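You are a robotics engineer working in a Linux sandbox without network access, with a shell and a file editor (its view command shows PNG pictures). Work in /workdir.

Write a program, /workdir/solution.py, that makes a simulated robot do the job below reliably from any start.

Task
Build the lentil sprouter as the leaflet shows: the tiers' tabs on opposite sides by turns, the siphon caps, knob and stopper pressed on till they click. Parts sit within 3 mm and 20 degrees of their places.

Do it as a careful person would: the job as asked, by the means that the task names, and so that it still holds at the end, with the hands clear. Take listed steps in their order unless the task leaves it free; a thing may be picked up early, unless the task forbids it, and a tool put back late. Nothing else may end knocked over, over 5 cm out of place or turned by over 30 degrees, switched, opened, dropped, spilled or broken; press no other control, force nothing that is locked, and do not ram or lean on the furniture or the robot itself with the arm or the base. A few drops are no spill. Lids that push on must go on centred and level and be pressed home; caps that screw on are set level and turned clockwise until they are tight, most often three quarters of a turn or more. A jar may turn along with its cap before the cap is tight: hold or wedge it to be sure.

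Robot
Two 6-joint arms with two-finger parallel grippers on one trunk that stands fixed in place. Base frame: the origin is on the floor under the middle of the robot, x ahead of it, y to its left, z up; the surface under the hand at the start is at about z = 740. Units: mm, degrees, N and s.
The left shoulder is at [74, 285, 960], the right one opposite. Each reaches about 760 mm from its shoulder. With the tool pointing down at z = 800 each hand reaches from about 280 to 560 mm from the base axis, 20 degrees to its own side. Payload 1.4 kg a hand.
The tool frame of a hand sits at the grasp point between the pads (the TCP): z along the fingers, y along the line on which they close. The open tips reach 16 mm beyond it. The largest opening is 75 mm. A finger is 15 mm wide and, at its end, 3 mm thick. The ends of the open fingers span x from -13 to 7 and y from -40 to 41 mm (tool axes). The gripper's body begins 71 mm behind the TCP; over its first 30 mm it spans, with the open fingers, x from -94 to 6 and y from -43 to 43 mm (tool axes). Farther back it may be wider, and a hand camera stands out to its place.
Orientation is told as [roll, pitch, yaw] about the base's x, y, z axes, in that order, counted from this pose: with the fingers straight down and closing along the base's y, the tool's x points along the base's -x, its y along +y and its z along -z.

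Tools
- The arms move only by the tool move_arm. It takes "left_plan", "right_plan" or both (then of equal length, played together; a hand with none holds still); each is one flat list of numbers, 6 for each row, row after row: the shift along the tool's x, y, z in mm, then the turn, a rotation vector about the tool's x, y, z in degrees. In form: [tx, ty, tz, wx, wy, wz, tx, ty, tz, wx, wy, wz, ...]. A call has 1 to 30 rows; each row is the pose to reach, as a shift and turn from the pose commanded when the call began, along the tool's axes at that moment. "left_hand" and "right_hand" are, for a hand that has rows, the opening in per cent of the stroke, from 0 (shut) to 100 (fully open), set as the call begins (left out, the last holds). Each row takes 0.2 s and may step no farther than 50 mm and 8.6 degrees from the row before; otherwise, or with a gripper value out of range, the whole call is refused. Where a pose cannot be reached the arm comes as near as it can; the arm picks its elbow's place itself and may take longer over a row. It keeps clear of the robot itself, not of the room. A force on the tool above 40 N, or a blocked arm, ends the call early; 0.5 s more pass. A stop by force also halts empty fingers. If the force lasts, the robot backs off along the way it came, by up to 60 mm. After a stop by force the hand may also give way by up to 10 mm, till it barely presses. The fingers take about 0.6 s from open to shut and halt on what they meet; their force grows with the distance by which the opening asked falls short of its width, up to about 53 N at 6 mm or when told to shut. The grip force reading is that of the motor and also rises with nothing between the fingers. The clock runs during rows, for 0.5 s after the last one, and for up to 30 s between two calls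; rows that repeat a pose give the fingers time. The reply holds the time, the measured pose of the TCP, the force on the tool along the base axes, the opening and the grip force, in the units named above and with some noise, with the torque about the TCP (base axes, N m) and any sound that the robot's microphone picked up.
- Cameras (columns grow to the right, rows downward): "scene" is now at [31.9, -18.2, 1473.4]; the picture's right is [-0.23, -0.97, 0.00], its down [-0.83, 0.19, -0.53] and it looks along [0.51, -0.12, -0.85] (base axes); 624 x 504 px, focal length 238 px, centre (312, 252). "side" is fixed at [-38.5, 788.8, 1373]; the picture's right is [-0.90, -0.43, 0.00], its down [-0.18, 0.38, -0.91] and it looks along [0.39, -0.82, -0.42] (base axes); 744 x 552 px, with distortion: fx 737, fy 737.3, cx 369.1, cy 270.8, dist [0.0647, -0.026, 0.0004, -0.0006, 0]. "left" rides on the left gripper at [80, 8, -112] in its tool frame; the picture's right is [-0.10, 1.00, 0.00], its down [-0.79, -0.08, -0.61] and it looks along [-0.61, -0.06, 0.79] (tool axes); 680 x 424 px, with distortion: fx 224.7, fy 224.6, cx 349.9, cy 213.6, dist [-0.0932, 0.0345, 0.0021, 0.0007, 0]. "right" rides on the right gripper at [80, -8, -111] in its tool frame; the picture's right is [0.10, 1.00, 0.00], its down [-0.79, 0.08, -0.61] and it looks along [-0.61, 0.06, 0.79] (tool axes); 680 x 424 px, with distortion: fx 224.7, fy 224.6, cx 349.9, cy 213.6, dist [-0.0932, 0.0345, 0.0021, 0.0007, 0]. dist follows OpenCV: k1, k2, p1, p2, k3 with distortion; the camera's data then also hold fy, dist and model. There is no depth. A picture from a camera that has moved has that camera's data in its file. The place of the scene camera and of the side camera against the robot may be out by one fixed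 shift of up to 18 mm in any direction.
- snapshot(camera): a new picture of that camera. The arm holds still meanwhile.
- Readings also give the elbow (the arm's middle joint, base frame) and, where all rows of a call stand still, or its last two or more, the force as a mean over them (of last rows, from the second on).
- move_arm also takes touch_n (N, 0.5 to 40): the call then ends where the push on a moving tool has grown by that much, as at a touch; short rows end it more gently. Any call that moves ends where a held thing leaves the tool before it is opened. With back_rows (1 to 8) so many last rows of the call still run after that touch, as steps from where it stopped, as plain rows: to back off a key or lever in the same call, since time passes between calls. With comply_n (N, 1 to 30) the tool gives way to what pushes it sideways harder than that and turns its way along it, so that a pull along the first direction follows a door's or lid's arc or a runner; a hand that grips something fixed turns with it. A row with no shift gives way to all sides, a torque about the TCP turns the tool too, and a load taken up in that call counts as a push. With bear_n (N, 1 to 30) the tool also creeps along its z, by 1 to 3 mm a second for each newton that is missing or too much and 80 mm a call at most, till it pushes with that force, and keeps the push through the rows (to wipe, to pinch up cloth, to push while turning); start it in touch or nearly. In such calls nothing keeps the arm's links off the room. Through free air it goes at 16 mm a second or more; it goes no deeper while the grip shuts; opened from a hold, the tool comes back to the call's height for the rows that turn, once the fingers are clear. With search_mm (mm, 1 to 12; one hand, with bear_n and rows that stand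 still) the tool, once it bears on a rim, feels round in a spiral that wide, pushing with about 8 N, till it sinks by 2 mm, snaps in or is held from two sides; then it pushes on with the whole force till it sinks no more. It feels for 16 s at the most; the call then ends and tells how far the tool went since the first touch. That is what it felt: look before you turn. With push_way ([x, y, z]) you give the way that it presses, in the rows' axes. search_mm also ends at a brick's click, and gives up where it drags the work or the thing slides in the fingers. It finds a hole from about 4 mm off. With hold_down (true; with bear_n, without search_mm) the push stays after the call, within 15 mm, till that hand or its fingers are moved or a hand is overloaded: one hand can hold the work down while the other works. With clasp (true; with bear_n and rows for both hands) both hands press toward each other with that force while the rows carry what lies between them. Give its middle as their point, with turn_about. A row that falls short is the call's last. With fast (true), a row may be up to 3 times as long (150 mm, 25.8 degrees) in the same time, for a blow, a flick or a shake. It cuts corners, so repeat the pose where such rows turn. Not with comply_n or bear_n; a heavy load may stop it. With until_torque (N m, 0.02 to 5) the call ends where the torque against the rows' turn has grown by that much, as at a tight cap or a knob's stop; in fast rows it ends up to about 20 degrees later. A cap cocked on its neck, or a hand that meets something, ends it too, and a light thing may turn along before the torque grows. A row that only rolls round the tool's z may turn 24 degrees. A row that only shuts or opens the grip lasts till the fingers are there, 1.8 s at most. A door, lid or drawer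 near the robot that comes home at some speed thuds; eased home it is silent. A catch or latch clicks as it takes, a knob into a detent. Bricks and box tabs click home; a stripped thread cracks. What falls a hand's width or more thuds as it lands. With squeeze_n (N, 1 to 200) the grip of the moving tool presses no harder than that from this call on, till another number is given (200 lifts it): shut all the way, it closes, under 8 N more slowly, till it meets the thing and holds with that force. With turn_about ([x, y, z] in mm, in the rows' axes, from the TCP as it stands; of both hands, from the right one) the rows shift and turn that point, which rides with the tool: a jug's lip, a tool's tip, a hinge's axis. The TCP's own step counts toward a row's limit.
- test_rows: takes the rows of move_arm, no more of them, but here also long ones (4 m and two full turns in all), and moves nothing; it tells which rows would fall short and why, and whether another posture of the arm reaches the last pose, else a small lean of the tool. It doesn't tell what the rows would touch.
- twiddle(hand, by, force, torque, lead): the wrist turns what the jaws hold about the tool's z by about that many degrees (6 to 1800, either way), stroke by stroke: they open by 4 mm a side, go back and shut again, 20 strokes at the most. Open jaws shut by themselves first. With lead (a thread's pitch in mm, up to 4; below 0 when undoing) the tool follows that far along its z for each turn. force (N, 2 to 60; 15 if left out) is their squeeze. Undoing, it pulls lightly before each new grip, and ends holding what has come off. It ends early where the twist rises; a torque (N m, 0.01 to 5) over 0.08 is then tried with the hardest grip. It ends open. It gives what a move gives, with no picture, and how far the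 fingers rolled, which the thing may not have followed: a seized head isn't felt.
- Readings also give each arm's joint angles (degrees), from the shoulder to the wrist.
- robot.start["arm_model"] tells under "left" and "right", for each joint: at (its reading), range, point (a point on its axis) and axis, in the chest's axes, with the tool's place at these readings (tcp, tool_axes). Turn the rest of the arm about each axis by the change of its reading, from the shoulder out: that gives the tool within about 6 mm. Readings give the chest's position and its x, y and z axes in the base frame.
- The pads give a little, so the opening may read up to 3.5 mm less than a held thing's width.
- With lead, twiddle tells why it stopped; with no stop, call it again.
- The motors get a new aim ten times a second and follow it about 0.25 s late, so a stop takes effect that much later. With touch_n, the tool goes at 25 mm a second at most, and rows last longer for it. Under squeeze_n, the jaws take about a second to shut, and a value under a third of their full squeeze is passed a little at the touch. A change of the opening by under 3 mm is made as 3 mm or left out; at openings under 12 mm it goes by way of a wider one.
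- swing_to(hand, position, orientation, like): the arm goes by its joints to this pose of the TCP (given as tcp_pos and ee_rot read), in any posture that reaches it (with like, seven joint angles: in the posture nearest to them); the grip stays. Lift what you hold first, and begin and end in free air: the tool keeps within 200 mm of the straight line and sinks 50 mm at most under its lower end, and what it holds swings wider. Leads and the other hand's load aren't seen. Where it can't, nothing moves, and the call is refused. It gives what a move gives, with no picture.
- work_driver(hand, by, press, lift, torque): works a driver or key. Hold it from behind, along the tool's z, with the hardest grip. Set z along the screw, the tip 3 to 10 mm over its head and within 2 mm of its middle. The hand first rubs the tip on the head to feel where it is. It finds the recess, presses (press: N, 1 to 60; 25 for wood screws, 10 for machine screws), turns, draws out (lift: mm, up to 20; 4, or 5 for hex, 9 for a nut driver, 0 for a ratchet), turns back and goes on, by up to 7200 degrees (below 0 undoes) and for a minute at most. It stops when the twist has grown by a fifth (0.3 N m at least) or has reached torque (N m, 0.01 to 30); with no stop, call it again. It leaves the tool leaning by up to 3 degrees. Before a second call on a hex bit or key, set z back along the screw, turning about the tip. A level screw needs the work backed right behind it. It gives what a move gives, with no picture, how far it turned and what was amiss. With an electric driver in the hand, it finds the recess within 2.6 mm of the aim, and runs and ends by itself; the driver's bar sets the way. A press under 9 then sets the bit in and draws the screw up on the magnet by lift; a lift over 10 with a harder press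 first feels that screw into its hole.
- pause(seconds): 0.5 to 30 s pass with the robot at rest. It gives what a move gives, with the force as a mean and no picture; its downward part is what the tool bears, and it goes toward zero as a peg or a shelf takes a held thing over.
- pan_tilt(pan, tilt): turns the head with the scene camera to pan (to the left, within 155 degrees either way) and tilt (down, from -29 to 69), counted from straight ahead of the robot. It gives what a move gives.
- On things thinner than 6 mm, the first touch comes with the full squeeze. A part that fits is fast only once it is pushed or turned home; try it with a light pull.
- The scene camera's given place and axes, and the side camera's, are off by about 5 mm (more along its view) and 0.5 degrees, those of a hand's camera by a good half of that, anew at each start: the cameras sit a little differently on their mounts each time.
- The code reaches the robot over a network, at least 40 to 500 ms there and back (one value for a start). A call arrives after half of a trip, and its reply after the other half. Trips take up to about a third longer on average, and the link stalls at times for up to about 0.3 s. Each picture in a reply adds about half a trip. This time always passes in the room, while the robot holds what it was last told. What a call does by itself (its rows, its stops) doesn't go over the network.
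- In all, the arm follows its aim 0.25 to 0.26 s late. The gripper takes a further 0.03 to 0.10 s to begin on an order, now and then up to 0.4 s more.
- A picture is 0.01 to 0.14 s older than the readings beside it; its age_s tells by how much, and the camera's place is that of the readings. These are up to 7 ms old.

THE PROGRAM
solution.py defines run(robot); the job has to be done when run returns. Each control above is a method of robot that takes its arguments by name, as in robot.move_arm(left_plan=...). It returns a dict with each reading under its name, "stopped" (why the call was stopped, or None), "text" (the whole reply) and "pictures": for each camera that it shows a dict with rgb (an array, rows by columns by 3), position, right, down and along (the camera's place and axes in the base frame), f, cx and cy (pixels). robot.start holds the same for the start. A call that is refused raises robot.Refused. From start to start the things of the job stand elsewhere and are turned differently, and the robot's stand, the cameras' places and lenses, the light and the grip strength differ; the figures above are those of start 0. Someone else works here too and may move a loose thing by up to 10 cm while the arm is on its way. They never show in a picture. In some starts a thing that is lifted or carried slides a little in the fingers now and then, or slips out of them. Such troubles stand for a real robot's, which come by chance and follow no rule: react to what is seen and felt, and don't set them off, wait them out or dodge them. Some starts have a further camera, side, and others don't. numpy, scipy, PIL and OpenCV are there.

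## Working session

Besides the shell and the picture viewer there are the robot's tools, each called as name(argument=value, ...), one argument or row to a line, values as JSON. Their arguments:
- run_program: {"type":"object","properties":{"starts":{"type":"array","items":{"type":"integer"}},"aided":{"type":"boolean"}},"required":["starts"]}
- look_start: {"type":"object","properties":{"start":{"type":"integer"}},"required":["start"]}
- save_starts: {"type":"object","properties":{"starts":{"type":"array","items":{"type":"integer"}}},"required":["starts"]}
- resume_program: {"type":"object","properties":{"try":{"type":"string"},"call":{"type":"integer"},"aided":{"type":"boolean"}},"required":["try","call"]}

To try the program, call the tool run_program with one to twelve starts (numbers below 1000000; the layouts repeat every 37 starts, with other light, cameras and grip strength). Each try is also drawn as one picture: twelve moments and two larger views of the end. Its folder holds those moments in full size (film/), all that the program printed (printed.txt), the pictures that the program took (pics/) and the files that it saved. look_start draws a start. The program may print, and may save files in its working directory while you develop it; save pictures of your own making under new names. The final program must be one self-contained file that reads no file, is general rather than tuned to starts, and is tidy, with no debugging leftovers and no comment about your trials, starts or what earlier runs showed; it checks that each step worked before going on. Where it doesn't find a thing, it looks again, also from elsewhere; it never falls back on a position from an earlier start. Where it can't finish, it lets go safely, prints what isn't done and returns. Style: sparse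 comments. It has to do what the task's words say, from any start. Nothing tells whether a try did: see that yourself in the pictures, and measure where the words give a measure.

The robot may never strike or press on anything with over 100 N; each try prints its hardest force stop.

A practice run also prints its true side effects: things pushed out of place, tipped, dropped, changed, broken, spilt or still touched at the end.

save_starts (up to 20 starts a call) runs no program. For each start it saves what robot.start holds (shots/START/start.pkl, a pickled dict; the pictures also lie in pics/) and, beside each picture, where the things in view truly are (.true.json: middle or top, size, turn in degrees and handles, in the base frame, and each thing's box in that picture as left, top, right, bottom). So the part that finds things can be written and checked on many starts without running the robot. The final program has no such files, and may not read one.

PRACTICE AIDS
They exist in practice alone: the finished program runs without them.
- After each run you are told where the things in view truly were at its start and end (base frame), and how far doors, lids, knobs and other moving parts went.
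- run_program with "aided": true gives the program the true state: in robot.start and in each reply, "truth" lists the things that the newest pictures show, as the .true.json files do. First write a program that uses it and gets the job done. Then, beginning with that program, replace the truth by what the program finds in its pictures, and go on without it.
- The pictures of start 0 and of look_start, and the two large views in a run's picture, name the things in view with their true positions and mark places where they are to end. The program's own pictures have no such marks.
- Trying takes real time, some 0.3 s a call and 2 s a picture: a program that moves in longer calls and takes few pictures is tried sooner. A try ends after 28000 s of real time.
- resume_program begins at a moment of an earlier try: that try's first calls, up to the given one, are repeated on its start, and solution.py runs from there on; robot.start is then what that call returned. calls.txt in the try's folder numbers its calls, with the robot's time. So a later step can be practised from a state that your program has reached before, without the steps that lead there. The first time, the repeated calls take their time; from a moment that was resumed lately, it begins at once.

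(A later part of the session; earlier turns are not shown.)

View /workdir/dev/a.png

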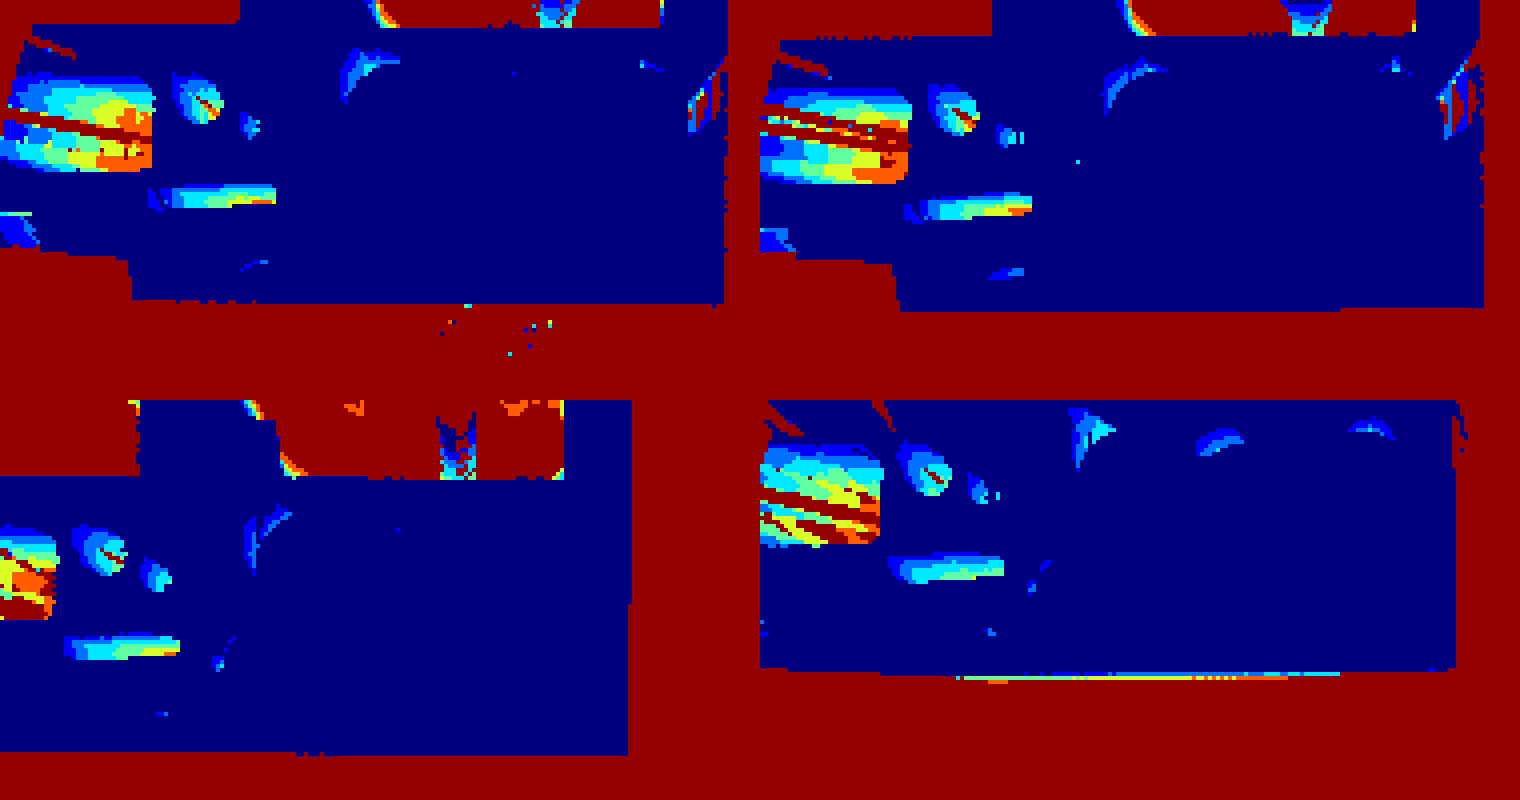

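```bash
cd /workdir/src; wc -l *; cat e_room.py
```

```text
   138 a_geometry.py
   220 b_vision.py
   304 c_arm.py
   162 d_parts.py
    80 e_room.py
   473 f_eyes.py
   311 g_hands.py
   288 h_build.py
  1976 total


# ---------------------------------------------------------------- the room

class Room:
    """The table, and how high things stand on it: space is free where a view shows the table through it."""

    CELL = 6.0
    CORNER = np.array([-60.0, -780.0, TABLE])
    SHAPE = (180, 260, 60)
    TALLEST = 290

    def __init__(self):
        self.cells = self.CORNER + self.CELL * np.stack(np.mgrid[:self.SHAPE[0], :self.SHAPE[1], :1], -1)[:, :, 0]
        self.heights = np.full(self.SHAPE[:2], np.inf)
        self.depth = self.front = self.end = self.field = self.built_from = None

    def carve(self, view, reach):
        table = (likeness(view.smooth, 'table') > 0.4).astype(np.float32)
        table = cv2.erode(table, np.ones((2, 2))) * (1 - view.hidden)
        near = norm(self.cells - origin(view.pose)) < reach
        for height in (220, 170, 130, 100, 80, 60, 48, 36, 24, 12, 0):
            open_ = near & (self.heights > height)
            if TABLE + height < view.pose[2, 3] - 50:
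                free = view.sample(table, view.pixels(self.cells[open_] + [0, 0, height])) > 0.6
                self.heights[open_] = np.where(free, height, self.heights[open_])

    def find_table(self):
        labels, _ = ndimage.label(ndimage.binary_opening(self.heights == 0, iterations=2))
        bare = self.cells[(labels > 0) & (np.bincount(labels.ravel())[labels] > 250)]
        if len(bare) < 500:
            raise Failed('the table is not in sight')
        depths = bare @ heading(np.arange(-70, 70.1, 0.5)).T
        fronts = np.percentile(depths, 0.2, axis=0)
        best = np.argmax((depths < fronts + 20).sum(0))
        self.depth, self.front = -70 + 0.5 * best, fronts[best]
        self.end = np.percentile(bare @ heading(self.depth + 90), 0.1)
        log('table', self.depth, self.front, self.end)  # dev

    def on_table(self, points, margin):
        along = points @ heading(self.depth + 90)
        return (points @ heading(self.depth) > self.front + margin) & (along > self.end + margin)

    def spot(self, along, depth):
        """The point on the table so far from its right end and from its front."""
        return origin(turn(Z, self.depth) @ shift(self.front + depth, self.end + along, TABLE))

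    def edge(self):
        return [np.array([self.spot(start + along, depth) for along in (0, 60) for depth in (-22, 0)])
                for start in range(0, 780, 60)]

    def assume(self, height, back):
        """Before the table has been looked over: things of this height, up to the depth back."""
        depth = self.cells @ heading(self.depth)
        self.build(np.where(depth < back, height, np.inf))

    def update(self, parts):
        """What stands where these parts are is no clutter."""
        for part in parts:
            if part.mark:
                near = norm((self.cells - part.middle)[..., :2]) < part.kind.radius + (28 if part.kind.big else 16)
                self.heights[near & self.on_table(self.cells, 0)] = 0
        if not np.array_equal(self.heights, self.built_from):
            self.build(self.heights)

    def build(self, heights):
        self.built_from = heights.copy()
        along = self.cells @ heading(self.depth + 90)
        heights = np.where(self.cells @ heading(self.depth) < self.front + 15, 0, heights)
        heights = np.where(along < self.end + 20, 0, heights)
        heights = ndimage.grey_opening(np.minimum(heights, self.TALLEST), (2, 2))
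        solid = heights[..., None] > self.CELL * np.arange(self.SHAPE[2])
        self.field = (ndimage.distance_transform_edt(~solid) * self.CELL - self.CELL).astype(np.float32)

    def distance(self, points):
        """From points to the wall at the table's right end and to all that is not a part."""
        index = np.moveaxis((points - self.CORNER) / self.CELL, -1, 0)
        clutter = ndimage.map_coordinates(self.field, index, order=1, mode='nearest')
        clutter = np.maximum(clutter, points[..., 2] - TABLE - self.TALLEST)
        return np.minimum(clutter, points @ heading(self.depth + 90) - self.end)
```

```bash
cd /workdir/src; cat g_hands.py
```

```text
# ---------------------------------------------------------------- handling

RISE = 40.0
TURNS = np.arange(-180, 180, 10.0)


def pinch(top, yaw, lean, depth):
    """The tool pose whose fingertips lie about the plumb line through top and reach down by depth."""
    pose = tool_pose(top, yaw, lean) @ shift(0, 0, 3 - TIP)
    return lifted(pose, top[..., 2] - depth - carry(pose, finger_piece(0, 1, 0))[..., 2].min(-1))


def holds(part, skews=(0, 10, -10, 20, -20)):
    """The ways to take a part as it stands or lies, as tool poses in its own axes."""
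    kind = part.kind
    if part.upright:
        yaw, lean, side = grid(TURNS, np.arange(-5, 56, 5), (-1, 1) if kind.wall else (0,))
        top = np.array([0, 0, kind.hold_top])
        if kind.wall:
            # The flat pads have to lie evenly on the curved wall.
            back = (kind.hold_depth - 6) / 2 * (np.tan(np.radians(42 - lean)) - np.tan(np.radians(lean)))
            top = top + (side * (kind.wall + 1.7))[:, None] * heading(yaw + 90) - back[:, None] * heading(yaw)
        return pinch(top, yaw, lean, kind.hold_depth)
    if not part.lying:
        return inverse(part.pose) @ pinch(part.mark.point, *grid(TURNS, np.arange(-30, 56, 5)), kind.height - 6)
    way, skew, lean = grid((0, 90, 180, 270), skews, np.arange(-30, 49, 6))
    along = bearing(part.attitude[:3, 2]) + skew
    top = part.middle + (1.5 * (way % 180 == 0))[:, None] * heading(along)
    keep = (way % 180 == 0) | (lean % 12 == 0) & (lean > -10)
    return (inverse(part.pose) @ pinch(top, along + way, lean, kind.radius - 1.5))[keep]


def squared(part, tool):
    """The pose of a part once it is gripped: the pads turn a lying one into line."""
    skew = wrap(4 * (bearing(tool[..., :3, 1]) - bearing(part.attitude[:3, 2]))) / 4
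    return shift(*part.middle) @ turn(Z, skew * part.lying) @ shift(*-part.middle) @ part.pose


class Handler(Workcell):
    def use(self, arm):
        if self.active is not arm:
            self.park(self.active)
            self.active = arm
        if not arm.calibrated:
            self.survey(arm)

    def close_looks(self, arm, part):
        """Up to four views of a part from near by, each from another side."""
        tried = []
        while len(tried) < 4 and part.mark:
            poses, distance, swing, lean, room = self.viewpoints(arm, part.middle, (200, 230, 260, 300, 350), (8, 16))
            if not len(poses):
                return
            merit = np.minimum(room, 25) * 6 - distance / 2 - np.abs(swing) / 5 - self.bad_luck(poses)
            if part.upright and not (part.kind is STOPPER and part.tumbled):
                merit -= np.maximum(lean, 10)
            else:
                facing = (origin(poses @ arm.mount) - part.middle) @ part.attitude[:3, 2] / distance
                merit -= 150 * np.abs(np.abs(facing) - 0.7)
            for earlier in tried:
                merit += np.minimum(np.abs(swing - earlier), 45) * 2
            tried.append(swing[np.argmax(merit)])
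            self.travel(arm, poses[np.argmax(merit)], None if arm.held or arm.gap > 20 else STROKE)
            view = self.look(arm)
            if part.mark:
                yield view

    def inspect(self, arm, part):
        """Looks until it is known how the part lies and is turned."""
        views = []
        for view in self.close_looks(arm, part):
            views.append(view)
            if not part.kind.big:
                if len(views) > 1 and self.confirm(views, part):
                    return True
            elif part.seen is view or (part.kind.hole and self.find_tilt(view, part)):
                if part.built or not part.kind.hole or self.find_turn(view, part, 0.27 - 0.05 * len(views)) is not None:
                    return True
        return False

    def confirm(self, views, part):
        """Settles from close views whether a small part stands or lies, and which end is which."""
        for view in views:
            self.cover(view, part)
        misfit, pose = self.posture(views, part, part.spot)
        log('  confirm', part.name, '%.2f' % misfit, origin(pose @ shift(z=part.kind.height / 2)) - part.middle, pose[2, 2], part.attitude[2, 2])  # dev
        if misfit > 0.45:
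            return False
        if part.lying or abs(pose[2, 2]) < 0.9:
            part.put(pose, 3)
            part.tumbled = True
        trust = sum(self.right_way(view, part) for view in views)
        if part.kind is STOPPER and not part.tumbled:
            trust += 4 * part.attitude[2, 2]
        if trust < 0:
            part.put(part.flipped, 3)
        return abs(trust) > 0.9 - 0.15 * len(views)

    def look_over(self, arm, target):
        """Two steep views of a place, from different sides."""
        views = []
        for swing_wish in (-35, 35):
            poses, distance, swing, lean, room = self.viewpoints(arm, target, (210, 250, 300, 350), (8, 16))
            if len(poses):
                merit = np.minimum(room, 25) * 6 - distance / 2 - np.abs(swing - swing_wish) - 2 * np.maximum(lean, 5)
                self.travel(arm, poses[np.argmax(merit - self.bad_luck(poses))], STROKE)
                views.append(self.look(arm))
        return views

    def locate(self, part):
        arm, top = self.main, self.stack[-1]
        self.use(arm)
        for _ in range(3):
            if part.mark and self.inspect(arm, part):
                return self.room.update([part])
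            part.mark = None
            views = self.look_over(arm, top.middle) if top.built else []
            if part.last_spot is not None and norm((part.last_spot - top.middle)[:2]) > 60:
                views += self.look_over(arm, np.append(part.last_spot[:2], TABLE))
            views += self.survey(arm)
            self.find(views, [other for other in self.parts if not other.built])
            for view in views:
                self.cover(view)
                self.room.carve(view, 800)
        raise Failed(f'the {part.name} is not to be found')

    def bad_luck(self, poses):
        """A cost for poses like those at which something went wrong."""
        cost = np.zeros(len(poses))
        for goal in self.bad_goals:
            near = norm(origin(poses - goal)) < 40
            cost += 60 * near * (np.trace(poses[:, :3, :3] @ goal[:3, :3].T, axis1=1, axis2=2) > 1 + 2 * np.cos(0.4))
        return cost

    def rate(self, arm, poses, part, least=1.5):
        """How easily the hand takes or leaves a part at each tool pose; minus infinity where it can't."""
        keys = np.round(1000 * poses.reshape(-1, 16) + 0.123).astype(int)
        _, first, spread = np.unique(keys, axis=0, return_index=True, return_inverse=True)
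        unique = poses.reshape(-1, 4, 4)[first]
        merit = np.full(len(unique), -np.inf)
        reach = arm.reach(unique, lifted(unique, RISE))
        usable = np.flatnonzero((reach > 0) & (np.abs(unique[:, 2, 1]) < 0.5))
        stages = (0, part.kind.width), (0, part.kind.opening), (RISE / 2, part.kind.opening)
        for first in range(0, len(usable), 500):
            batch = usable[first:first + 500]
            room = np.min([self.clearance(arm, lifted(unique[batch], up), gap, [part]) for up, gap in stages], 0)
            ease = 60 * np.log(np.clip(room, 1, 14)) + 30 * np.minimum(room - 1, 0)
            merit[batch] = np.where(room > least, ease, -np.inf) + 20 * np.log(np.minimum(reach[batch], 15) + 2)
        merit -= self.bad_luck(unique)
        return merit[spread.ravel()].reshape(poses.shape[:-2])

    def choose(self, arm, part, targets, costs):
        """The best hold by which the part can be taken and left at one of the targets, and its merit."""
        ways = holds(part)
        picks = part.pose @ ways
        own = part.distance(carry(picks, hand_balls(part.kind.opening)[0])) - hand_balls(part.kind.opening)[1]
        merit = self.rate(arm, picks, part) + np.where(own.min(-1) > 2, 8 * np.minimum(own.min(-1), 5), -np.inf)
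        ways, merit = ways[np.isfinite(merit)], merit[np.isfinite(merit)]
        if not len(ways):
            return -np.inf, None
        lean = -np.degrees(np.arcsin(np.clip(ways[:, 2, 0], -1, 1)))
        merit -= part.upright * np.abs(lean - 12) * (0.4 if part.kind.big else 1.0)
        grips = inverse(squared(part, part.pose @ ways)) @ part.pose @ ways
        merit -= 3 * norm(to_twist(inverse(grips) @ ways)[:, 3:])
        total = merit + self.rate(arm, targets[:, None] @ grips, part) - costs[:, None]
        way = np.argmax(total.max(0))
        target = np.argmax(total[:, way])  # dev
        log('choose', arm.name, part.name, len(ways), 'merit %.0f of %.0f, cost %.0f' % (merit[way], total.max(), costs[target]), 'lean %.0f' % -np.degrees(np.arcsin((part.pose @ ways[way])[2, 0])), arm.joints(part.pose @ ways[way]), arm.joints(targets[target] @ ways[way]))  # dev
        return total.max(), ways[way]

    def take(self, arm, part, hold):
        kind, planned = part.kind, part.pose
        self.travel(arm, lifted(planned @ hold, RISE), kind.opening, then=planned @ hold)
        for height in (kind.hold_depth + 5, 0):
            self.look(arm)
            if not part.mark or norm(origin(part.pose - planned)) > 8:
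                raise Failed(f'the {part.name} has been moved')
            goal = shift(*origin(part.pose - planned)) @ lifted(planned @ hold, height)
            arm.lower(goal, pace=6)
            if norm(origin(arm.pose - goal)) > 1.5:
                arm.lower(goal)
            if arm.pose[2, 3] > goal[2, 3] + 4:
                raise Failed(f'something is in the way of the {part.name}')
        self.look(arm)
        if not part.mark:
            raise Failed(f'the {part.name} has been moved')
        pose = squared(part, arm.pose)
        arm.set_gap(0, 4)
        if not kind.width / 2 < arm.gap < (kind.height if abs(hold[2, 1]) > 0.7 else kind.width) + 3:
            raise Failed(f'the fingers missed the {part.name}')
        arm.held, arm.grip = part, inverse(arm.pose) @ pose
        arm.grip[1, 3] = inverse(hold)[1, 3] if kind.wall else -arm.grip[1, 2] * kind.height / 2
        part.mark, part.built = None, False
        log('grip', part.name, to_twist(hold @ arm.grip))  # dev
        arm.rise(RISE)

    def aim(self, arm, targets, costs):
        """The best of the targets for the part in the hand."""
        merit = self.rate(arm, targets @ inverse(arm.grip), arm.held, least=-1.5) - costs
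        if not np.isfinite(merit.max()):
            raise Failed(f'there is no way to put the {arm.held.name} down')
        return targets[np.argmax(merit)]

    def measure_load(self, arm, view):
        """Where the part truly hangs in the fingers."""
        part = arm.held
        self.cover(view, part)
        pose = arm.pose @ arm.grip
        if part.kind is TIER:
            view.hide(carry(pose, TAB), 3)
        if part.kind.big:
            fit = fit_part(view, part, pose, (3, 3, 5, 1.5, 1.5), (12, 8, 5, 2.5, 2.5))
        else:
            # Only the ends are of use: the flanks lie against the fingers or mirror what is below.
            across = arm.pose[:3, 1]
            fit = Fit(view, [carry(pose, part.kind.body)], part.colour, (0.5, 0.5, 5), (10, 6, 3, 2.5), 80,
                      usable=lambda points: np.abs((points - origin(pose)) @ across) < 0.55 * part.kind.radius)
        log('  held', part.name, type(fit).__name__, 'shown %.2f q %.2f' % (fit.shown, fit.quality), fit.shift, fit.tilt)  # dev
        if fit.quality > 0.45:
            arm.grip = inverse(arm.pose) @ fit.motion @ pose

    def let_go(self, arm):
        part, pose = arm.held, arm.pose @ arm.grip
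        arm.set_gap(part.kind.opening, 4)
        arm.held = None
        return pose

    def sites(self, part, count=8):
        """Free places on the table that the main arm reaches with ease."""
        spots = self.room.cells[::3, ::3].reshape(-1, 3) + [0, 0, 6]
        reach = norm((spots - origin(self.main.base))[:, :2])
        spots = spots[(reach > 220) & (reach < 560) & self.room.on_table(spots, part.kind.radius + 30)]
        free = np.min([self.room.distance(spots)] + [other.distance(spots) for other in self.standing()
                                                      if other is not part], 0) - part.kind.radius
        merit = np.minimum(free, 90) - np.abs(norm((spots - origin(self.main.base))[:, :2]) - 350) / 3
        merit[free < 15] = -np.inf
        sites = []
        while len(sites) < count and np.isfinite(merit.max()):
            sites.append((*spots[np.argmax(merit), :2], TABLE, merit.max()))
            merit[norm(spots - spots[np.argmax(merit)]) < 45] = -np.inf
        return np.reshape(sites, (-1, 4))

    def table_targets(self, part, upright):
        """Poses on the table, with their costs; a lying part is to be stood up, or else laid where that can be done."""
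        sites, kind = self.sites(part), part.kind
        if not len(sites):
            raise Failed('there is no free place on the table')
        index, yaw = grid(range(len(sites)), TURNS)
        sites = sites[index.astype(int)]

        def tilted(*tilts):
            poses = [resting(kind, sites, yaw, tilt) for tilt in tilts]
            return np.concatenate(poses), np.concatenate([2 * tilt - sites[:, 3] / 2 for tilt in tilts])

        if upright:
            return tilted(0)
        (stands, stand_costs), (lays, lay_costs) = tilted(12, 18, 24), tilted(90, 105, 120)
        laid = Part(part.name, kind, part.colour)
        laid.put(lays[0])
        ways = holds(laid, (0,))
        ease = self.rate(self.main, tilted(24)[0][:, None] @ ways, part).max(0)
        ease = ease[ease > 0] + self.rate(self.main, tilted(90)[0][:, None] @ ways[ease > 0], part)
        lay_costs += np.tile(570 - np.maximum(ease.max(1, initial=0), self.random.uniform(0, 100, len(sites))), 3)
        return np.concatenate([stands, lays]), np.append(stand_costs, lay_costs)

    def set_down(self, arm, target):
        part = arm.held
        self.travel(arm, lifted(target @ inverse(arm.grip), RISE), then=target @ inverse(arm.grip))
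        self.look(arm)
        tool = target @ inverse(arm.grip)
        arm.go(lifted(tool, 22))
        arm.lower(lifted(tool, -12), 4, 2)
        log('set down', origin(arm.pose @ arm.grip - target)); side(self, part.name)  # dev
        if arm.pose[2, 3] > tool[2, 3] + 12:
            raise Failed(f'something is in the way under the {part.name}')
        pose = self.let_go(arm)
        middle, axis = origin(pose @ shift(z=part.kind.height / 2)), pose[:3, 2]
        if axis[2] > 0.8:
            part.put(shift(*pose[:2, 3], TABLE) @ turn(Z, bearing(pose[:3, 0])))
        else:
            part.put(resting(part.kind, np.append(middle[:2], TABLE), bearing(axis), 90))
        arm.rise(RISE)
        side(self, part.name)  # dev

    def rearrange(self, part):
        """Stands a part up, or moves it to where the main arm can work with it."""
        targets, costs = self.table_targets(part, part.upright)
        for arm in sorted(self.arms, key=lambda arm: arm is not self.main):
            if arm is not self.active:
                self.park(self.active)
            merit, hold = self.choose(arm, part, targets, costs)
            if np.isfinite(merit):
                self.use(arm)
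                self.take(arm, part, hold)
                return self.set_down(arm, self.aim(arm, targets, costs))
        raise Failed(f'neither hand can take the {part.name}')

    def fetch(self, part, seats, costs):
        """Takes a part into the main hand so that it can be left at one of the seats on the stack.

        Where that can't be done as the part lies, it is only rearranged, and this gives False.
        """
        if part.upright:
            merit, hold = self.choose(self.main, part, shift(*self.stack[-1].mark.point) @ seats, costs)
            if np.isfinite(merit):
                self.take(self.main, part, hold)
                return True
        self.rearrange(part)
        return False
```

```bash
cd /workdir/src; cat f_eyes.py
```

```text
# ---------------------------------------------------------------- moving about and looking

# Middles and half sizes of the plate that carries the arms and of the arms' own feet.
BODY = np.array([((40, 0, 875), (132, 435, 20)), ((60, 300, 920), (60, 60, 40)), ((60, -300, 920), (60, 60, 40))])
# Where to look first: share of the way from right to left, depth on the table, swing and lean of the hand.
SURVEY = [(0.15, 150, 15, -10), (0.3, 260, 50, 20), (0.5, 140, -30, -10), (0.85, 160, -45, 0), (0.7, 280, 10, 25),
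          (0.55, 130, 55, -10)]


class Workcell:
    def __init__(self, robot):
        self.robot = robot
        self.arms = [Arm(robot, 'right'), Arm(robot, 'left')]
        self.main, self.active = None, self.arms[0]
        self.calibration = Calibration(self.arms)
        self.room = Room()
        self.bowl, self.lid = Part('bowl', BOWL, 'white'), Part('lid', LID, 'white')
        self.tiers = [Part(colour + ' tier', TIER, colour) for colour in ('green', 'yellow', 'orange')]
        self.caps = [Part('siphon cap', CAP, 'red') for _ in range(3)]
        self.knob, self.stopper = Part('knob', KNOB, 'wood'), Part('stopper', STOPPER, 'blue')
        self.parts = [self.bowl, *self.tiers, self.lid, *self.caps, self.knob, self.stopper]
        self.stack = [self.bowl]
        self.span, self.last_goal, self.bad_goals = None, None, []
        self.random = np.random.default_rng(0)

    def standing(self):
        return [part for part in self.parts if part.mark]

    def clearance(self, arm, poses, gap, ignore=(), load=None):
        """The least room round the hand and its load at each pose; the table counts as farther than it is."""
        points, radii = arm.balls(poses, gap)
        if load is not None:
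            points = np.concatenate([points, carry(poses, load)], -2)
            radii = np.append(radii, np.zeros(len(load)))
        room = np.minimum(self.room.distance(points), points[..., 2] - TABLE + np.where(radii < 2, 8, 3))
        for middle, half in BODY:
            room = np.minimum(room, norm(np.maximum(np.abs(points - middle) - half, 0)) - 8)
        for part in self.standing():
            near = norm(points - part.middle) < part.kind.radius + 110
            if part not in ignore and near.any():
                room[near] = np.minimum(room[near], part.distance(points[near]))
        for other in self.arms:
            if other is not arm:
                centres, sizes = other.balls(other.pose, other.gap)
                for centre, size in zip(centres[-30::2], sizes[-30::2]):
                    room = np.minimum(room, norm(points - centre) - size - 40)
        return (room - radii).min(-1)

    def travel(self, arm, goal, gap=None, then=None):
        """Takes the hand to goal by a roomy way, if it can go on from there to then."""
        arm.wobble = np.eye(4)
        self.last_goal = goal if then is None else then
        for _ in range(3):
            ends = arm.joints(np.array([goal] if then is None else [goal, then]))
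            if not np.isfinite(ends).all():
                raise Failed('a pose is out of reach')
            paths = self.plan(arm, ends[0], max(arm.gap, gap or 0))
            path = next((path for path in paths if arm.admits(np.vstack([path[::2], ends[1:]]))), None)
            if path is None:
                raise Failed('there is no free way for the hand')
            if arm.follow(path, gap):
                return
            blocked = arm.reply['stopped'] or arm.leaning
            reached = np.argmin(norm(path - arm.q))
            arm.play(path[np.maximum(reached - np.arange(1, 9), 0)])
            if blocked:
                break
        raise Failed('the arm is held up on its way')

    def plan(self, arm, end, gap):
        """Paths of joint readings, best first. Each has three waypoints, which are varied while room is lacking."""
        start, load = arm.q, carry(arm.grip, arm.held.kind.hull) if arm.held else None
        blend = np.maximum(1 - np.abs(np.linspace(0, 4, 49)[:, None] - np.arange(5)), 0)

        def judge(routes):
            paths = blend @ routes
            poses = arm.pose_at(paths)
            room = self.clearance(arm, poses, gap, load=load)
            length = np.cumsum(norm(np.diff(origin(poses), axis=1)) + np.abs(np.diff(paths, axis=1)).max(-1), 1)
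            length = np.pad(length, ((0, 0), (1, 0)))
            wanted = np.minimum(room[:, :1] + length / 3, room[:, -1:] + (length[:, -1:] - length) / 3)
            lack = np.maximum(np.minimum(wanted, 25) - room, 0)
            cramp = np.maximum(min(arm.slack(routes[0, ::4]).min(), 3) - arm.slack(routes).min(1), 0)
            worst = (lack * np.where(room < 8, 2, 1)).max(1) + 3 * cramp
            return length[:, -1] + 30 * worst + 30 * lack.mean(1), worst

        routes = np.array([[start, *waypoints, end] for waypoints in self.waypoints(arm, start, end)])
        routes = routes[np.isfinite(routes).all((1, 2))]
        costs, lacks = judge(routes)
        random = self.random
        for size in np.geomspace(16, 3, 16):
            if lacks[np.argmin(costs)] < 4:
                break
            trials = routes[np.argsort(costs)[random.geometric(0.25, 32).clip(1, len(costs)) - 1]]
            change = random.normal(size=(32, 3, 6)) * (random.random((32, 3, 1)) < 0.6) + random.normal(size=(32, 1, 6))
            trials[:, 1:4] += change * size * [0.5, 0.5, 0.7, 1, 1, 1.5] * (random.random((32, 1, 6)) < 0.6)
            trials[:, 1:4] = np.clip(trials[:, 1:4], JOINT_LOW + 4, JOINT_HIGH - 4)
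            routes, costs, lacks = map(np.concatenate, zip((routes, costs, lacks), (trials, *judge(trials))))
        order = np.argsort(costs)
        log('travel', arm.name, origin(arm.pose_at(end)), end, 'cost %.0f lack %.0f of %d' % (costs[order[0]], lacks[order[0]], len(costs)))  # dev
        order = order[lacks[order] < 20]
        return blend @ routes[order[np.unique(np.geomspace(1, len(order), 6).astype(int)) - 1]] if len(order) else []

    @staticmethod
    def waypoints(arm, start, end):
        def raised(q, by, back):
            poses = lifted(shift(*np.outer(-heading(q[0]), back + np.array([0, 25, 50, 80]))) @ arm.pose_at(q), by)
            reached = arm.reach(poses) > 3
            return arm.joints(poses[np.argmax(reached)]) if reached.any() else q + [0, -by / 6, 0, 0, 0, 0]

        yield np.linspace(start, end, 5)[1:4]
        for by, back in ((30, 0), (70, 0), (120, 0), (70, 70), (190, 0), (150, 90)):
            first, middle, last = (raised(q, by, back) for q in (start, (start + end) / 2, end))
            yield (start + middle) / 2, middle, (middle + end) / 2
            yield np.linspace(first, end, 4)[:3]
            yield np.linspace(start, last, 4)[1:]
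            yield np.linspace(first, last, 3)
        for reach in (230, 320):
            q = (start + end) / 2
            high = arm.joints(tool_pose(origin(arm.base) + reach * heading(q[0]) + [0, 0, 70], q[0] - q[5], 10))
            yield raised(start, 60, 0), high, raised(end, 60, 0)

    def park(self, arm):
        yaws, leans = grid(arm.side * np.arange(-20, 61, 10.0), (0, 10))
        poses = tool_pose(origin(arm.base) + 175 * heading(yaws) + [0, 0, 60], yaws, leans)
        room = np.minimum(self.clearance(arm, poses, STROKE), 70) + arm.side * yaws / 20 - leans / 10
        merit = room - 200 * (arm.reach(poses) < 1) - self.bad_luck(poses)
        self.travel(arm, poses[np.argmax(merit)], None if arm.held else STROKE)

    def cover(self, view, part=None):
        """Marks what the hand, its load and the parts in front of part hide in a view."""
        view.hidden[:] = 0
        arm = getattr(view, 'arm', None)
        if arm:
            tool = view.pose @ inverse(from_twist(arm.errors[12:]) @ arm.mount)
            pieces = [finger_piece(k, side, view.gap) for k in range(4) for side in (-1, 1)]
            pieces += [np.column_stack(grid((-94, 7), (-45, 45), (-66, -100))),
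                       np.column_stack(grid((-70, -14), (-30, 30), (-90, -150)))]
            if arm.held and arm.held is not part:
                pieces.append(carry(arm.grip, arm.held.kind.body))
            for piece in pieces:
                view.hide(carry(tool, piece), 10 if not arm.calibrated else 2 if part is arm.held else 4)
        if part is self.knob:
            # The table's wooden edge has the knob's colour.
            for piece in self.room.edge():
                view.hide(piece, 1)
        if part is None or not part.mark:
            return
        eye = origin(view.pose)
        for other in self.standing():
            beneath = other.ground < part.ground - 5
            if other is not part and not beneath and norm(other.middle - eye) < norm(part.middle - eye):
                view.hide(other.body(), 3)
            if other.kind is TIER and other.turn_known and (other is part or not beneath):
                view.hide(carry(other.pose, TAB), 2)

    def in_view(self, view, part):
        """How much of a part's outline a view shows; none if it is far off or seen too much from the side."""
        away = part.middle - origin(view.pose)
        distance = norm(away)
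        steep = -away[2] - part.kind.height / 2 > distance * (0.25 if part.kind.big else 0.1)
        if not steep or distance > (620 if part.kind.big else 400) or norm(view.flat(part.middle)) > 1.6:
            return 0.0
        self.cover(view, part)
        return view.shows(view.pixels(view.outline(part.body(), 40)[0])).mean()

    def sight(self, view, part):
        """Fits a part where it was or, failing that, near by; gives the fit, if any, and where it started from."""
        rough, good = not view.arm.calibrated, 0.55 if part.kind.big else 0.72
        fit = None if rough else fit_part(view, part, part.pose, (5, 5, 3))
        if fit and fit.quality > good and fit.shown > 0.35 and (fit.quality > 0.75 or norm(fit.shift) < 5):
            return fit, np.zeros(3)
        if part in self.stack[:-1]:
            return None, None
        others = [other.middle for other in self.standing()
                  if other.colour == part.colour and other is not part and abs(other.ground - part.ground) < 20]
        ground = 'table' if part.on_table else None
        for score, place in best_places([view], part, part.spot, 70 if rough else 130, ground, 4):
            if score > 0.55 and all(norm((place - other)[:2]) > part.kind.radius + 4 for other in others):
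                start = place - part.spot
                spread = (12, 12, 12 if rough else 2)
                fit = fit_part(view, part, shift(*start) @ part.pose, spread, (10, 7, 4, 2.5, 2.5))
                return fit if fit.quality > (good if rough else 0.75) and fit.shown > 0.35 else None, start
        return None, None

    def displace(self, part, by):
        """Notes that a part has been moved, and with it the whole stack if it is on that."""
        along = [other for other in self.standing() if other.built] if part.built else [part]
        for other in along:
            other.put(shift(*by[:2]) @ other.pose, up=0.5)
        part.turn_known = part.built and part.turn_known

    @staticmethod
    def bare_at(view, part):
        pixels = view.pixels(part.middle + np.vstack([circle(part.kind.radius * share, 0, 16) for share in (0.2, 0.5)]))
        return (view.match('table', pixels) > 0.4).mean()

    def look(self, arm):
        """A picture from the hand. A change is believed only when a second picture, with the arm at rest, shows it."""
        for trusting in (False, True):
            if trusting:
                self.robot.pause(seconds=0.7)
            view = arm.snapshot()
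            view.pose = arm.camera(view.q, arm.errors)
            arm.wobble = np.eye(4)
            if self.measure(view, trusting):
                break
        self.cover(view)
        return view

    def compare(self, view):
        """The parts that a view shows, each with its fit and its place; by how much some have moved; those gone."""
        calibrated = view.arm.calibrated
        fits, moved, gone = {}, {}, []
        for part in self.standing():
            buried = part in self.stack[1:-1] or (part.built and not part.kind.big)
            shown = self.in_view(view, part) if not buried and (part.kind.big or calibrated) else 0
            fit, start = self.sight(view, part) if shown > 0.4 else (None, None)
            if shown > 0.4: log('    sight %-12s d %.0f shown %.2f' % (part.name, norm(part.middle - origin(view.pose)), shown), *([] if not fit else ['q %.2f' % fit.quality, start + fit.shift]))  # dev
            if fit:
                miss = start + fit.free_shift
                slack = 2 + norm(part.middle - origin(view.pose)) / 100
                steady = not calibrated or miss @ np.linalg.solve(fit.covariance + slack ** 2 * np.eye(3), miss) < 9
                if steady or part not in self.stack[:-1]:
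                    fits[part] = fit, part.mark.point + miss
                    if not steady:
                        moved[part] = start + fit.shift
            elif shown > 0.8 and calibrated and not part.built and self.bare_at(view, part) > 0.8:
                gone.append(part)
        return fits, moved, gone

    def measure(self, view, trusting=True):
        """Updates the parts and refines the arm's errors from a view; False if the view is in doubt."""
        arm = view.arm
        fits, moved, gone = self.compare(view)
        if moved or gone: log('    MOVED', [(p.name, v) for p, v in moved.items()], 'GONE', [p.name for p in gone], 'of', len(fits))  # dev
        if not trusting and (moved or gone or not fits):
            return False
        if (len(moved) > 1 and len(fits) - len(moved) < 2) or (len(gone) > 1 and not fits):
            return False
        for part in gone:
            part.mark = None
        for part, by in moved.items():
            self.displace(part, by)
        for part, (fit, _) in fits.items():
            part.seen = view
            if isinstance(fit, SpotFit):
                part.attitude = part.turned(bearing((fit.motion @ part.attitude)[:3, 0]))
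        seen = [(part.mark, point, fit.covariance) for part, (fit, point) in fits.items()]
        if seen:
            self.calibration.add(view, seen)
            self.calibration.solve()
            wobble = from_twist(view.sighting['wobble'])
            view.pose = arm.camera(view.q, arm.errors) @ wobble
            mount = from_twist(arm.errors[12:]) @ arm.mount
            arm.wobble = mount @ wobble @ inverse(mount)
            log('  look', arm.name, len(seen), 'wobble', view.sighting['wobble'], 'miss', view.sighting['miss'])  # dev
        return True

    def scene(self):
        picture = self.robot.snapshot(camera='scene')['pictures']['scene']
        return View(picture, table_tint(picture['rgb']))

    def get_bearings(self):
        """Finds the table and the big parts from the head, with the arms out of the way."""
        picture = self.robot.start['pictures']['scene']
        self.room.carve(View(picture, table_tint(picture['rgb'])), 1300)
        self.room.find_table()
        self.room.assume(100, self.room.front + 350)
        for arm in self.arms:
            self.park(arm)
        pan, tilt = self.robot.start['head pan, tilt']
        for aside in (0, 20, -20):
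            if aside:
                self.robot.pan_tilt(pan=pan + aside, tilt=tilt)
            view = self.scene()
            self.room.carve(view, 1300)
            self.room.find_table()
            self.find([view], self.parts[:5])
            if all(part.mark for part in self.parts[:5]):
                break
        if not self.bowl.mark:
            raise Failed('the bowl is not in sight')
        along = [(part.middle - self.room.spot(0, 0)) @ heading(self.room.depth + 90) for part in self.standing()]
        self.span = min(along), max(along)
        self.room.assume(70, self.bowl.middle @ heading(self.room.depth) + 120)

    def grounds(self, part):
        """Where a loose part may have got to: the middle, radius and colour of each place."""
        top = self.stack[-1]
        yield self.room.spot(330, 200), 480, 'table'
        if part.last_spot is None:
            return
        if not part.kind.big:
            for other in self.standing():
                if other.kind.big and other not in self.stack[:-1] and other.upright:
                    yield other.mark.point + [0, 0, other.kind.floor], 48, other.colour
        elif top.built and top.kind.wall:
            yield top.mark.point + [0, 0, top.kind.height - NEST], 45, None

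    def find(self, views, parts):
        """Looks all over the table, and in what stands on it, for those of the parts whose place is not known."""
        for part in parts:
            if part.mark:
                continue
            for view in views:
                self.cover(view, part)
            best = (0.3 if part.kind.big else 0.45, None)
            places = [place for ground in self.grounds(part) for place in best_places(views, part, *ground, 6)]
            for score, foot in places:
                taken = any(norm((foot - other.middle)[:2]) < other.kind.radius + part.kind.radius - 4
                            and other.ground > foot[2] - 3 for other in self.standing())
                if taken or score < 0.45 or not self.room.on_table(foot, -15):
                    continue
                perched = part.kind.big and foot[2] > TABLE + 4
                misfit, pose = (0.3, shift(*foot)) if perched else self.posture(views, part, foot)
                log('  find', part.name, '%.2f %.2f' % (score, misfit), foot)  # dev
                astray = max(norm(foot - self.bowl.spot) - 300, 0) if self.bowl.mark else 0
                merit = score - 0.6 * misfit - astray / 1000
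                if merit > best[0]:
                    best = (merit, pose)
            if best[1] is not None:
                part.tumbled = part.last_spot is not None
                part.put(best[1])
                part.turn_known = False

    def posture(self, views, part, foot):
        """Whether a part stands or, if it is small, lies at foot, and which way: the misfit (0 to 1) and the pose."""
        kind = part.kind
        views = [view for view in views if view.shows(view.pixels(foot + circle(20, 10, 8))).mean() > 0.6
                 and norm(view.flat(foot)) < 1.3]
        views = sorted(views, key=lambda view: norm(foot - origin(view.pose)))[:3]
        if not views:
            return 0.5, shift(*foot)

        def lying(yaw):
            return resting(kind, foot, yaw, 90)

        def trial(pose):
            fits = [Fit(view, [carry(pose, kind.body)], part.colour, [6, 6, 0.5], (6, 3, 2.5), 40) for view in views]
            x, y, _ = np.median([fit.shift for fit in fits], 0)
            return np.mean([fit.misfit for fit in fits]), shift(x, y) @ pose

        standing = trial(shift(*foot))
        if kind.big or (standing[0] < 0.1 and len(views) > 1):
            return standing
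        if kind is STOPPER:
            standing = min(standing, trial(resting(kind, foot, 0, 180)), key=lambda result: result[0])
        yaw = min(np.arange(0, 360 if kind is STOPPER else 180, 15.0), key=lambda yaw: trial(lying(yaw))[0])
        fallen = min((trial(lying(yaw + more)) for more in (-8, -4, 0, 4, 8)), key=lambda result: result[0])
        log('  posture', part.name, foot, 'standing %.2f lying %.2f' % (standing[0], fallen[0]), bearing(fallen[1][:3, 2]))  # dev
        return standing if standing[0] < fallen[0] + (0 if kind is CAP else 0.15) else fallen

    def tab_at(self, view, part, yaws):
        """How much the view shows a tier's tab, beyond its outline, at each of these turns."""
        self.cover(view)
        view.hide(part.body(), 2)
        poses = shift(*part.mark.point) @ part.turned(yaws)
        middle, left, right = (view.pixels(carry(poses, np.column_stack(grid((62, 66, 70), [y], (18, 24, 31)))))
                               for y in (0, 19, -19))
        beside = np.minimum(*(view.match(part.colour, side) * view.shows(side) for side in (left, right)))
        return ((view.match(part.colour, middle) - beside) * view.shows(middle)).mean(1)

    def find_turn(self, view, part, least=0.22):
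        """Finds a tier's or the lid's turn from its tab and the dark hole of its pipe or neck; gives the hole."""
        x, z, radius = part.kind.hole
        yaws = np.arange(0, 360, 1.5)
        poses = shift(*part.mark.point) @ part.turned(yaws)
        tab = self.tab_at(view, part, yaws) if part.kind is TIER else 0 * yaws
        self.cover(view, part)
        light = np.ptp(view.smooth, axis=-1) if part.kind is TIER else view.smooth.max(-1)
        inner = view.pixels(carry(poses, circle(0.45 * radius, z, 6, x)))
        outer = view.pixels(carry(poses, circle(radius + 1.6, z, 12, x)))
        ring = np.percentile(view.sample(light, outer), 35, axis=1)
        hole = np.log((ring + 0.05) / (view.sample(light, inner).mean(1) + 0.05)) * view.shows(outer).all(1)
        strength = part.turns = 0.7 * part.turns + hole + 0.6 * ndimage.gaussian_filter1d(tab, 1.5, mode='wrap')
        best = np.argmax(strength - 9 * part.built * (np.abs(wrap(yaws - part.yaw)) > 25))
        rival = strength[np.abs(wrap(yaws - yaws[best])) > 20].max()
        spot = origin(poses[best] @ shift(x, 0, z))
        for _ in range(3 if hole[best] > 0.22 else 0):
            patch = spot + np.vstack([circle(k * (radius + 1.2) / 5, 0, 6 * k) for k in range(1, 6)])
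            values = view.sample(light, view.pixels(patch))
            weight = np.maximum((values.min() + np.percentile(values[-30:], 35)) / 2 - values, 0) + 1e-9
            spot = weight @ patch / weight.sum()
        offset = spot - origin(part.pose @ shift(z=z))
        log('    turn', part.name, 'd %.0f strength %.2f hole %.2f tab %.2f rival %.2f yaw %.1f -> %.1f r %.1f' % (norm(spot - origin(view.pose)), strength[best], hole[best], tab[best], rival, wrap(yaws[best]), bearing(offset), norm(offset[:2])))  # dev
        if strength[best] < max(least, 1.8 * rival) or abs(norm(offset[:2]) - x) > radius:
            return None
        part.attitude, part.turn_known = part.turned(bearing(offset)), True
        if part.kind is LID:
            fit = SpotFit(view, part.pose, VENTS, (3, 3, 2))
            if fit.quality > 0.7:
                part.attitude = part.turned(bearing((fit.motion @ part.attitude)[:3, 0]))
        return spot

    def find_tilt(self, view, part):
        """Whether a tier or the lid is seen to rest askew; if it was on the stack, it no longer counts as built in."""
        self.cover(view, part)
        fit = Fit(view, [part.body()], part.colour, (8, 8, 6, 10, 10), (20, 14, 10, 6, 4, 2.5, 2.5), 160)
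        log('    tilt', part.name, 'q %.2f shown %.2f' % (fit.quality, fit.shown), fit.shift, fit.tilt)  # dev
        likely = norm(fit.shift) < 15 and norm(fit.tilt) > 3 and (fit.motion @ part.pose)[2, 2] > 0.93
        if fit.quality < 0.72 or fit.shown < 0.5 or not likely:
            return False
        part.put(fit.motion @ part.pose, 3, 3)
        part.seen = view
        if part.built:
            part.built = False
            self.stack.remove(part)
            raise Failed(f'the {part.name} sits askew')
        return True

    def right_way(self, view, part):
        """Evidence, from -1 to 1, that a small part's top and foot are not the other way round."""
        kind, eye = part.kind, origin(view.pose)
        self.cover(view, part)
        if kind is STOPPER:
            misfits = [fit_part(view, part, pose, (6, 6, 1)).misfit for pose in (part.pose, part.flipped)]
            log('    end', part.middle, 'misfits', misfits)  # dev
            return np.clip((misfits[1] - misfits[0]) / 0.1, -1, 1)
        # Caps and the knob have a bore in the foot, which is darker than its rim.
        facing = part.attitude[:3, 2] @ (eye - part.middle) / norm(eye - part.middle)
        faces = part.pose @ shift(*grid((-1, 0, 1), (-1, 0, 1), [kind.height * (facing > 0)]))
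        bore, rim = (view.pixels(carry(faces, circle(share * kind.radius, 0, 16))) for share in (0.2, 0.73))
        width = abs(facing) * 2 * kind.radius * view.focal[0] / norm(eye - part.middle)
        if width < 6 or not view.shows(rim).all():
            return 0.0
        light = view.rgb.max(-1) + 1e-3
        ratio = (view.sample(light, bore).mean(1) / np.percentile(view.sample(light, rim), 30, axis=1)).min()
        log('    end', part.middle, 'facing %.2f width %.1f ratio %.2f' % (facing, width, ratio))  # dev
        return np.sign(facing) * np.clip(np.log(ratio / 0.77) / 0.17, -1, 1) * min(width / 10, 1)

    def viewpoints(self, arm, target, distances, aims=(14,)):
        """Tool poses whose camera sees target at an angle aim off the fingers' direction, and their traits."""
        towards = bearing(target - origin(arm.base))
        swing, lean, distance, aim = grid(np.arange(-90, 91, 15), np.arange(-20, 46, 10), distances, aims)
        ahead = distance[:, None] * turn(Y, -aim)[:, :3, 2] + origin(arm.mount) * [1, 0, 1]
        poses = tool_pose(target, towards + swing, lean) @ shift(*-ahead.T)
        keep = arm.reach(poses) > 4
        poses = poses[keep]
        load = carry(arm.grip, arm.held.kind.hull) if arm.held else None
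        room = self.clearance(arm, poses, STROKE, load=load) if len(poses) else np.zeros(0)
        return poses, distance[keep], swing[keep], lean[keep], room

    def survey(self, arm):
        """Pictures from several sides, new ones each time, which calibrate the arm and show what stands where."""
        change = arm.calibrated * self.random.uniform(-1, 1, np.shape(SURVEY)) * (0.25, 90, 50, 15)
        views = []
        for share, depth, swing_wish, lean_wish in SURVEY + change:
            target = self.room.spot(self.span[0] + share * np.ptp(self.span), depth)
            poses, distance, swing, lean, room = self.viewpoints(arm, target, (300, 350, 400, 460, 530), (14, 25, 38))
            merit = np.minimum(room, 40) * 4 - distance / 4 - abs(lean - lean_wish) * 1.5 - abs(swing - swing_wish)
            if len(poses) and room[np.argmax(merit)] > 25:
                self.travel(arm, poses[np.argmax(merit)], STROKE)
                views.append(self.look(arm))
        if not arm.calibrated:
            if not arm.measure_mount(views):
                raise Failed('the fingertips cannot be made out')
            self.calibration.solve(6)
            arm.calibrated = True
            for _ in range(2):
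                self.review(views)
        return views

    def review(self, views):
        """Measures earlier views anew with what is known by now."""
        for view in views:
            stale = getattr(view, 'sighting', None)
            self.calibration.sightings = [other for other in self.calibration.sightings if other is not stale]
            view.pose = view.arm.camera(view.q, view.arm.errors)
            self.measure(view)
            self.cover(view)
```

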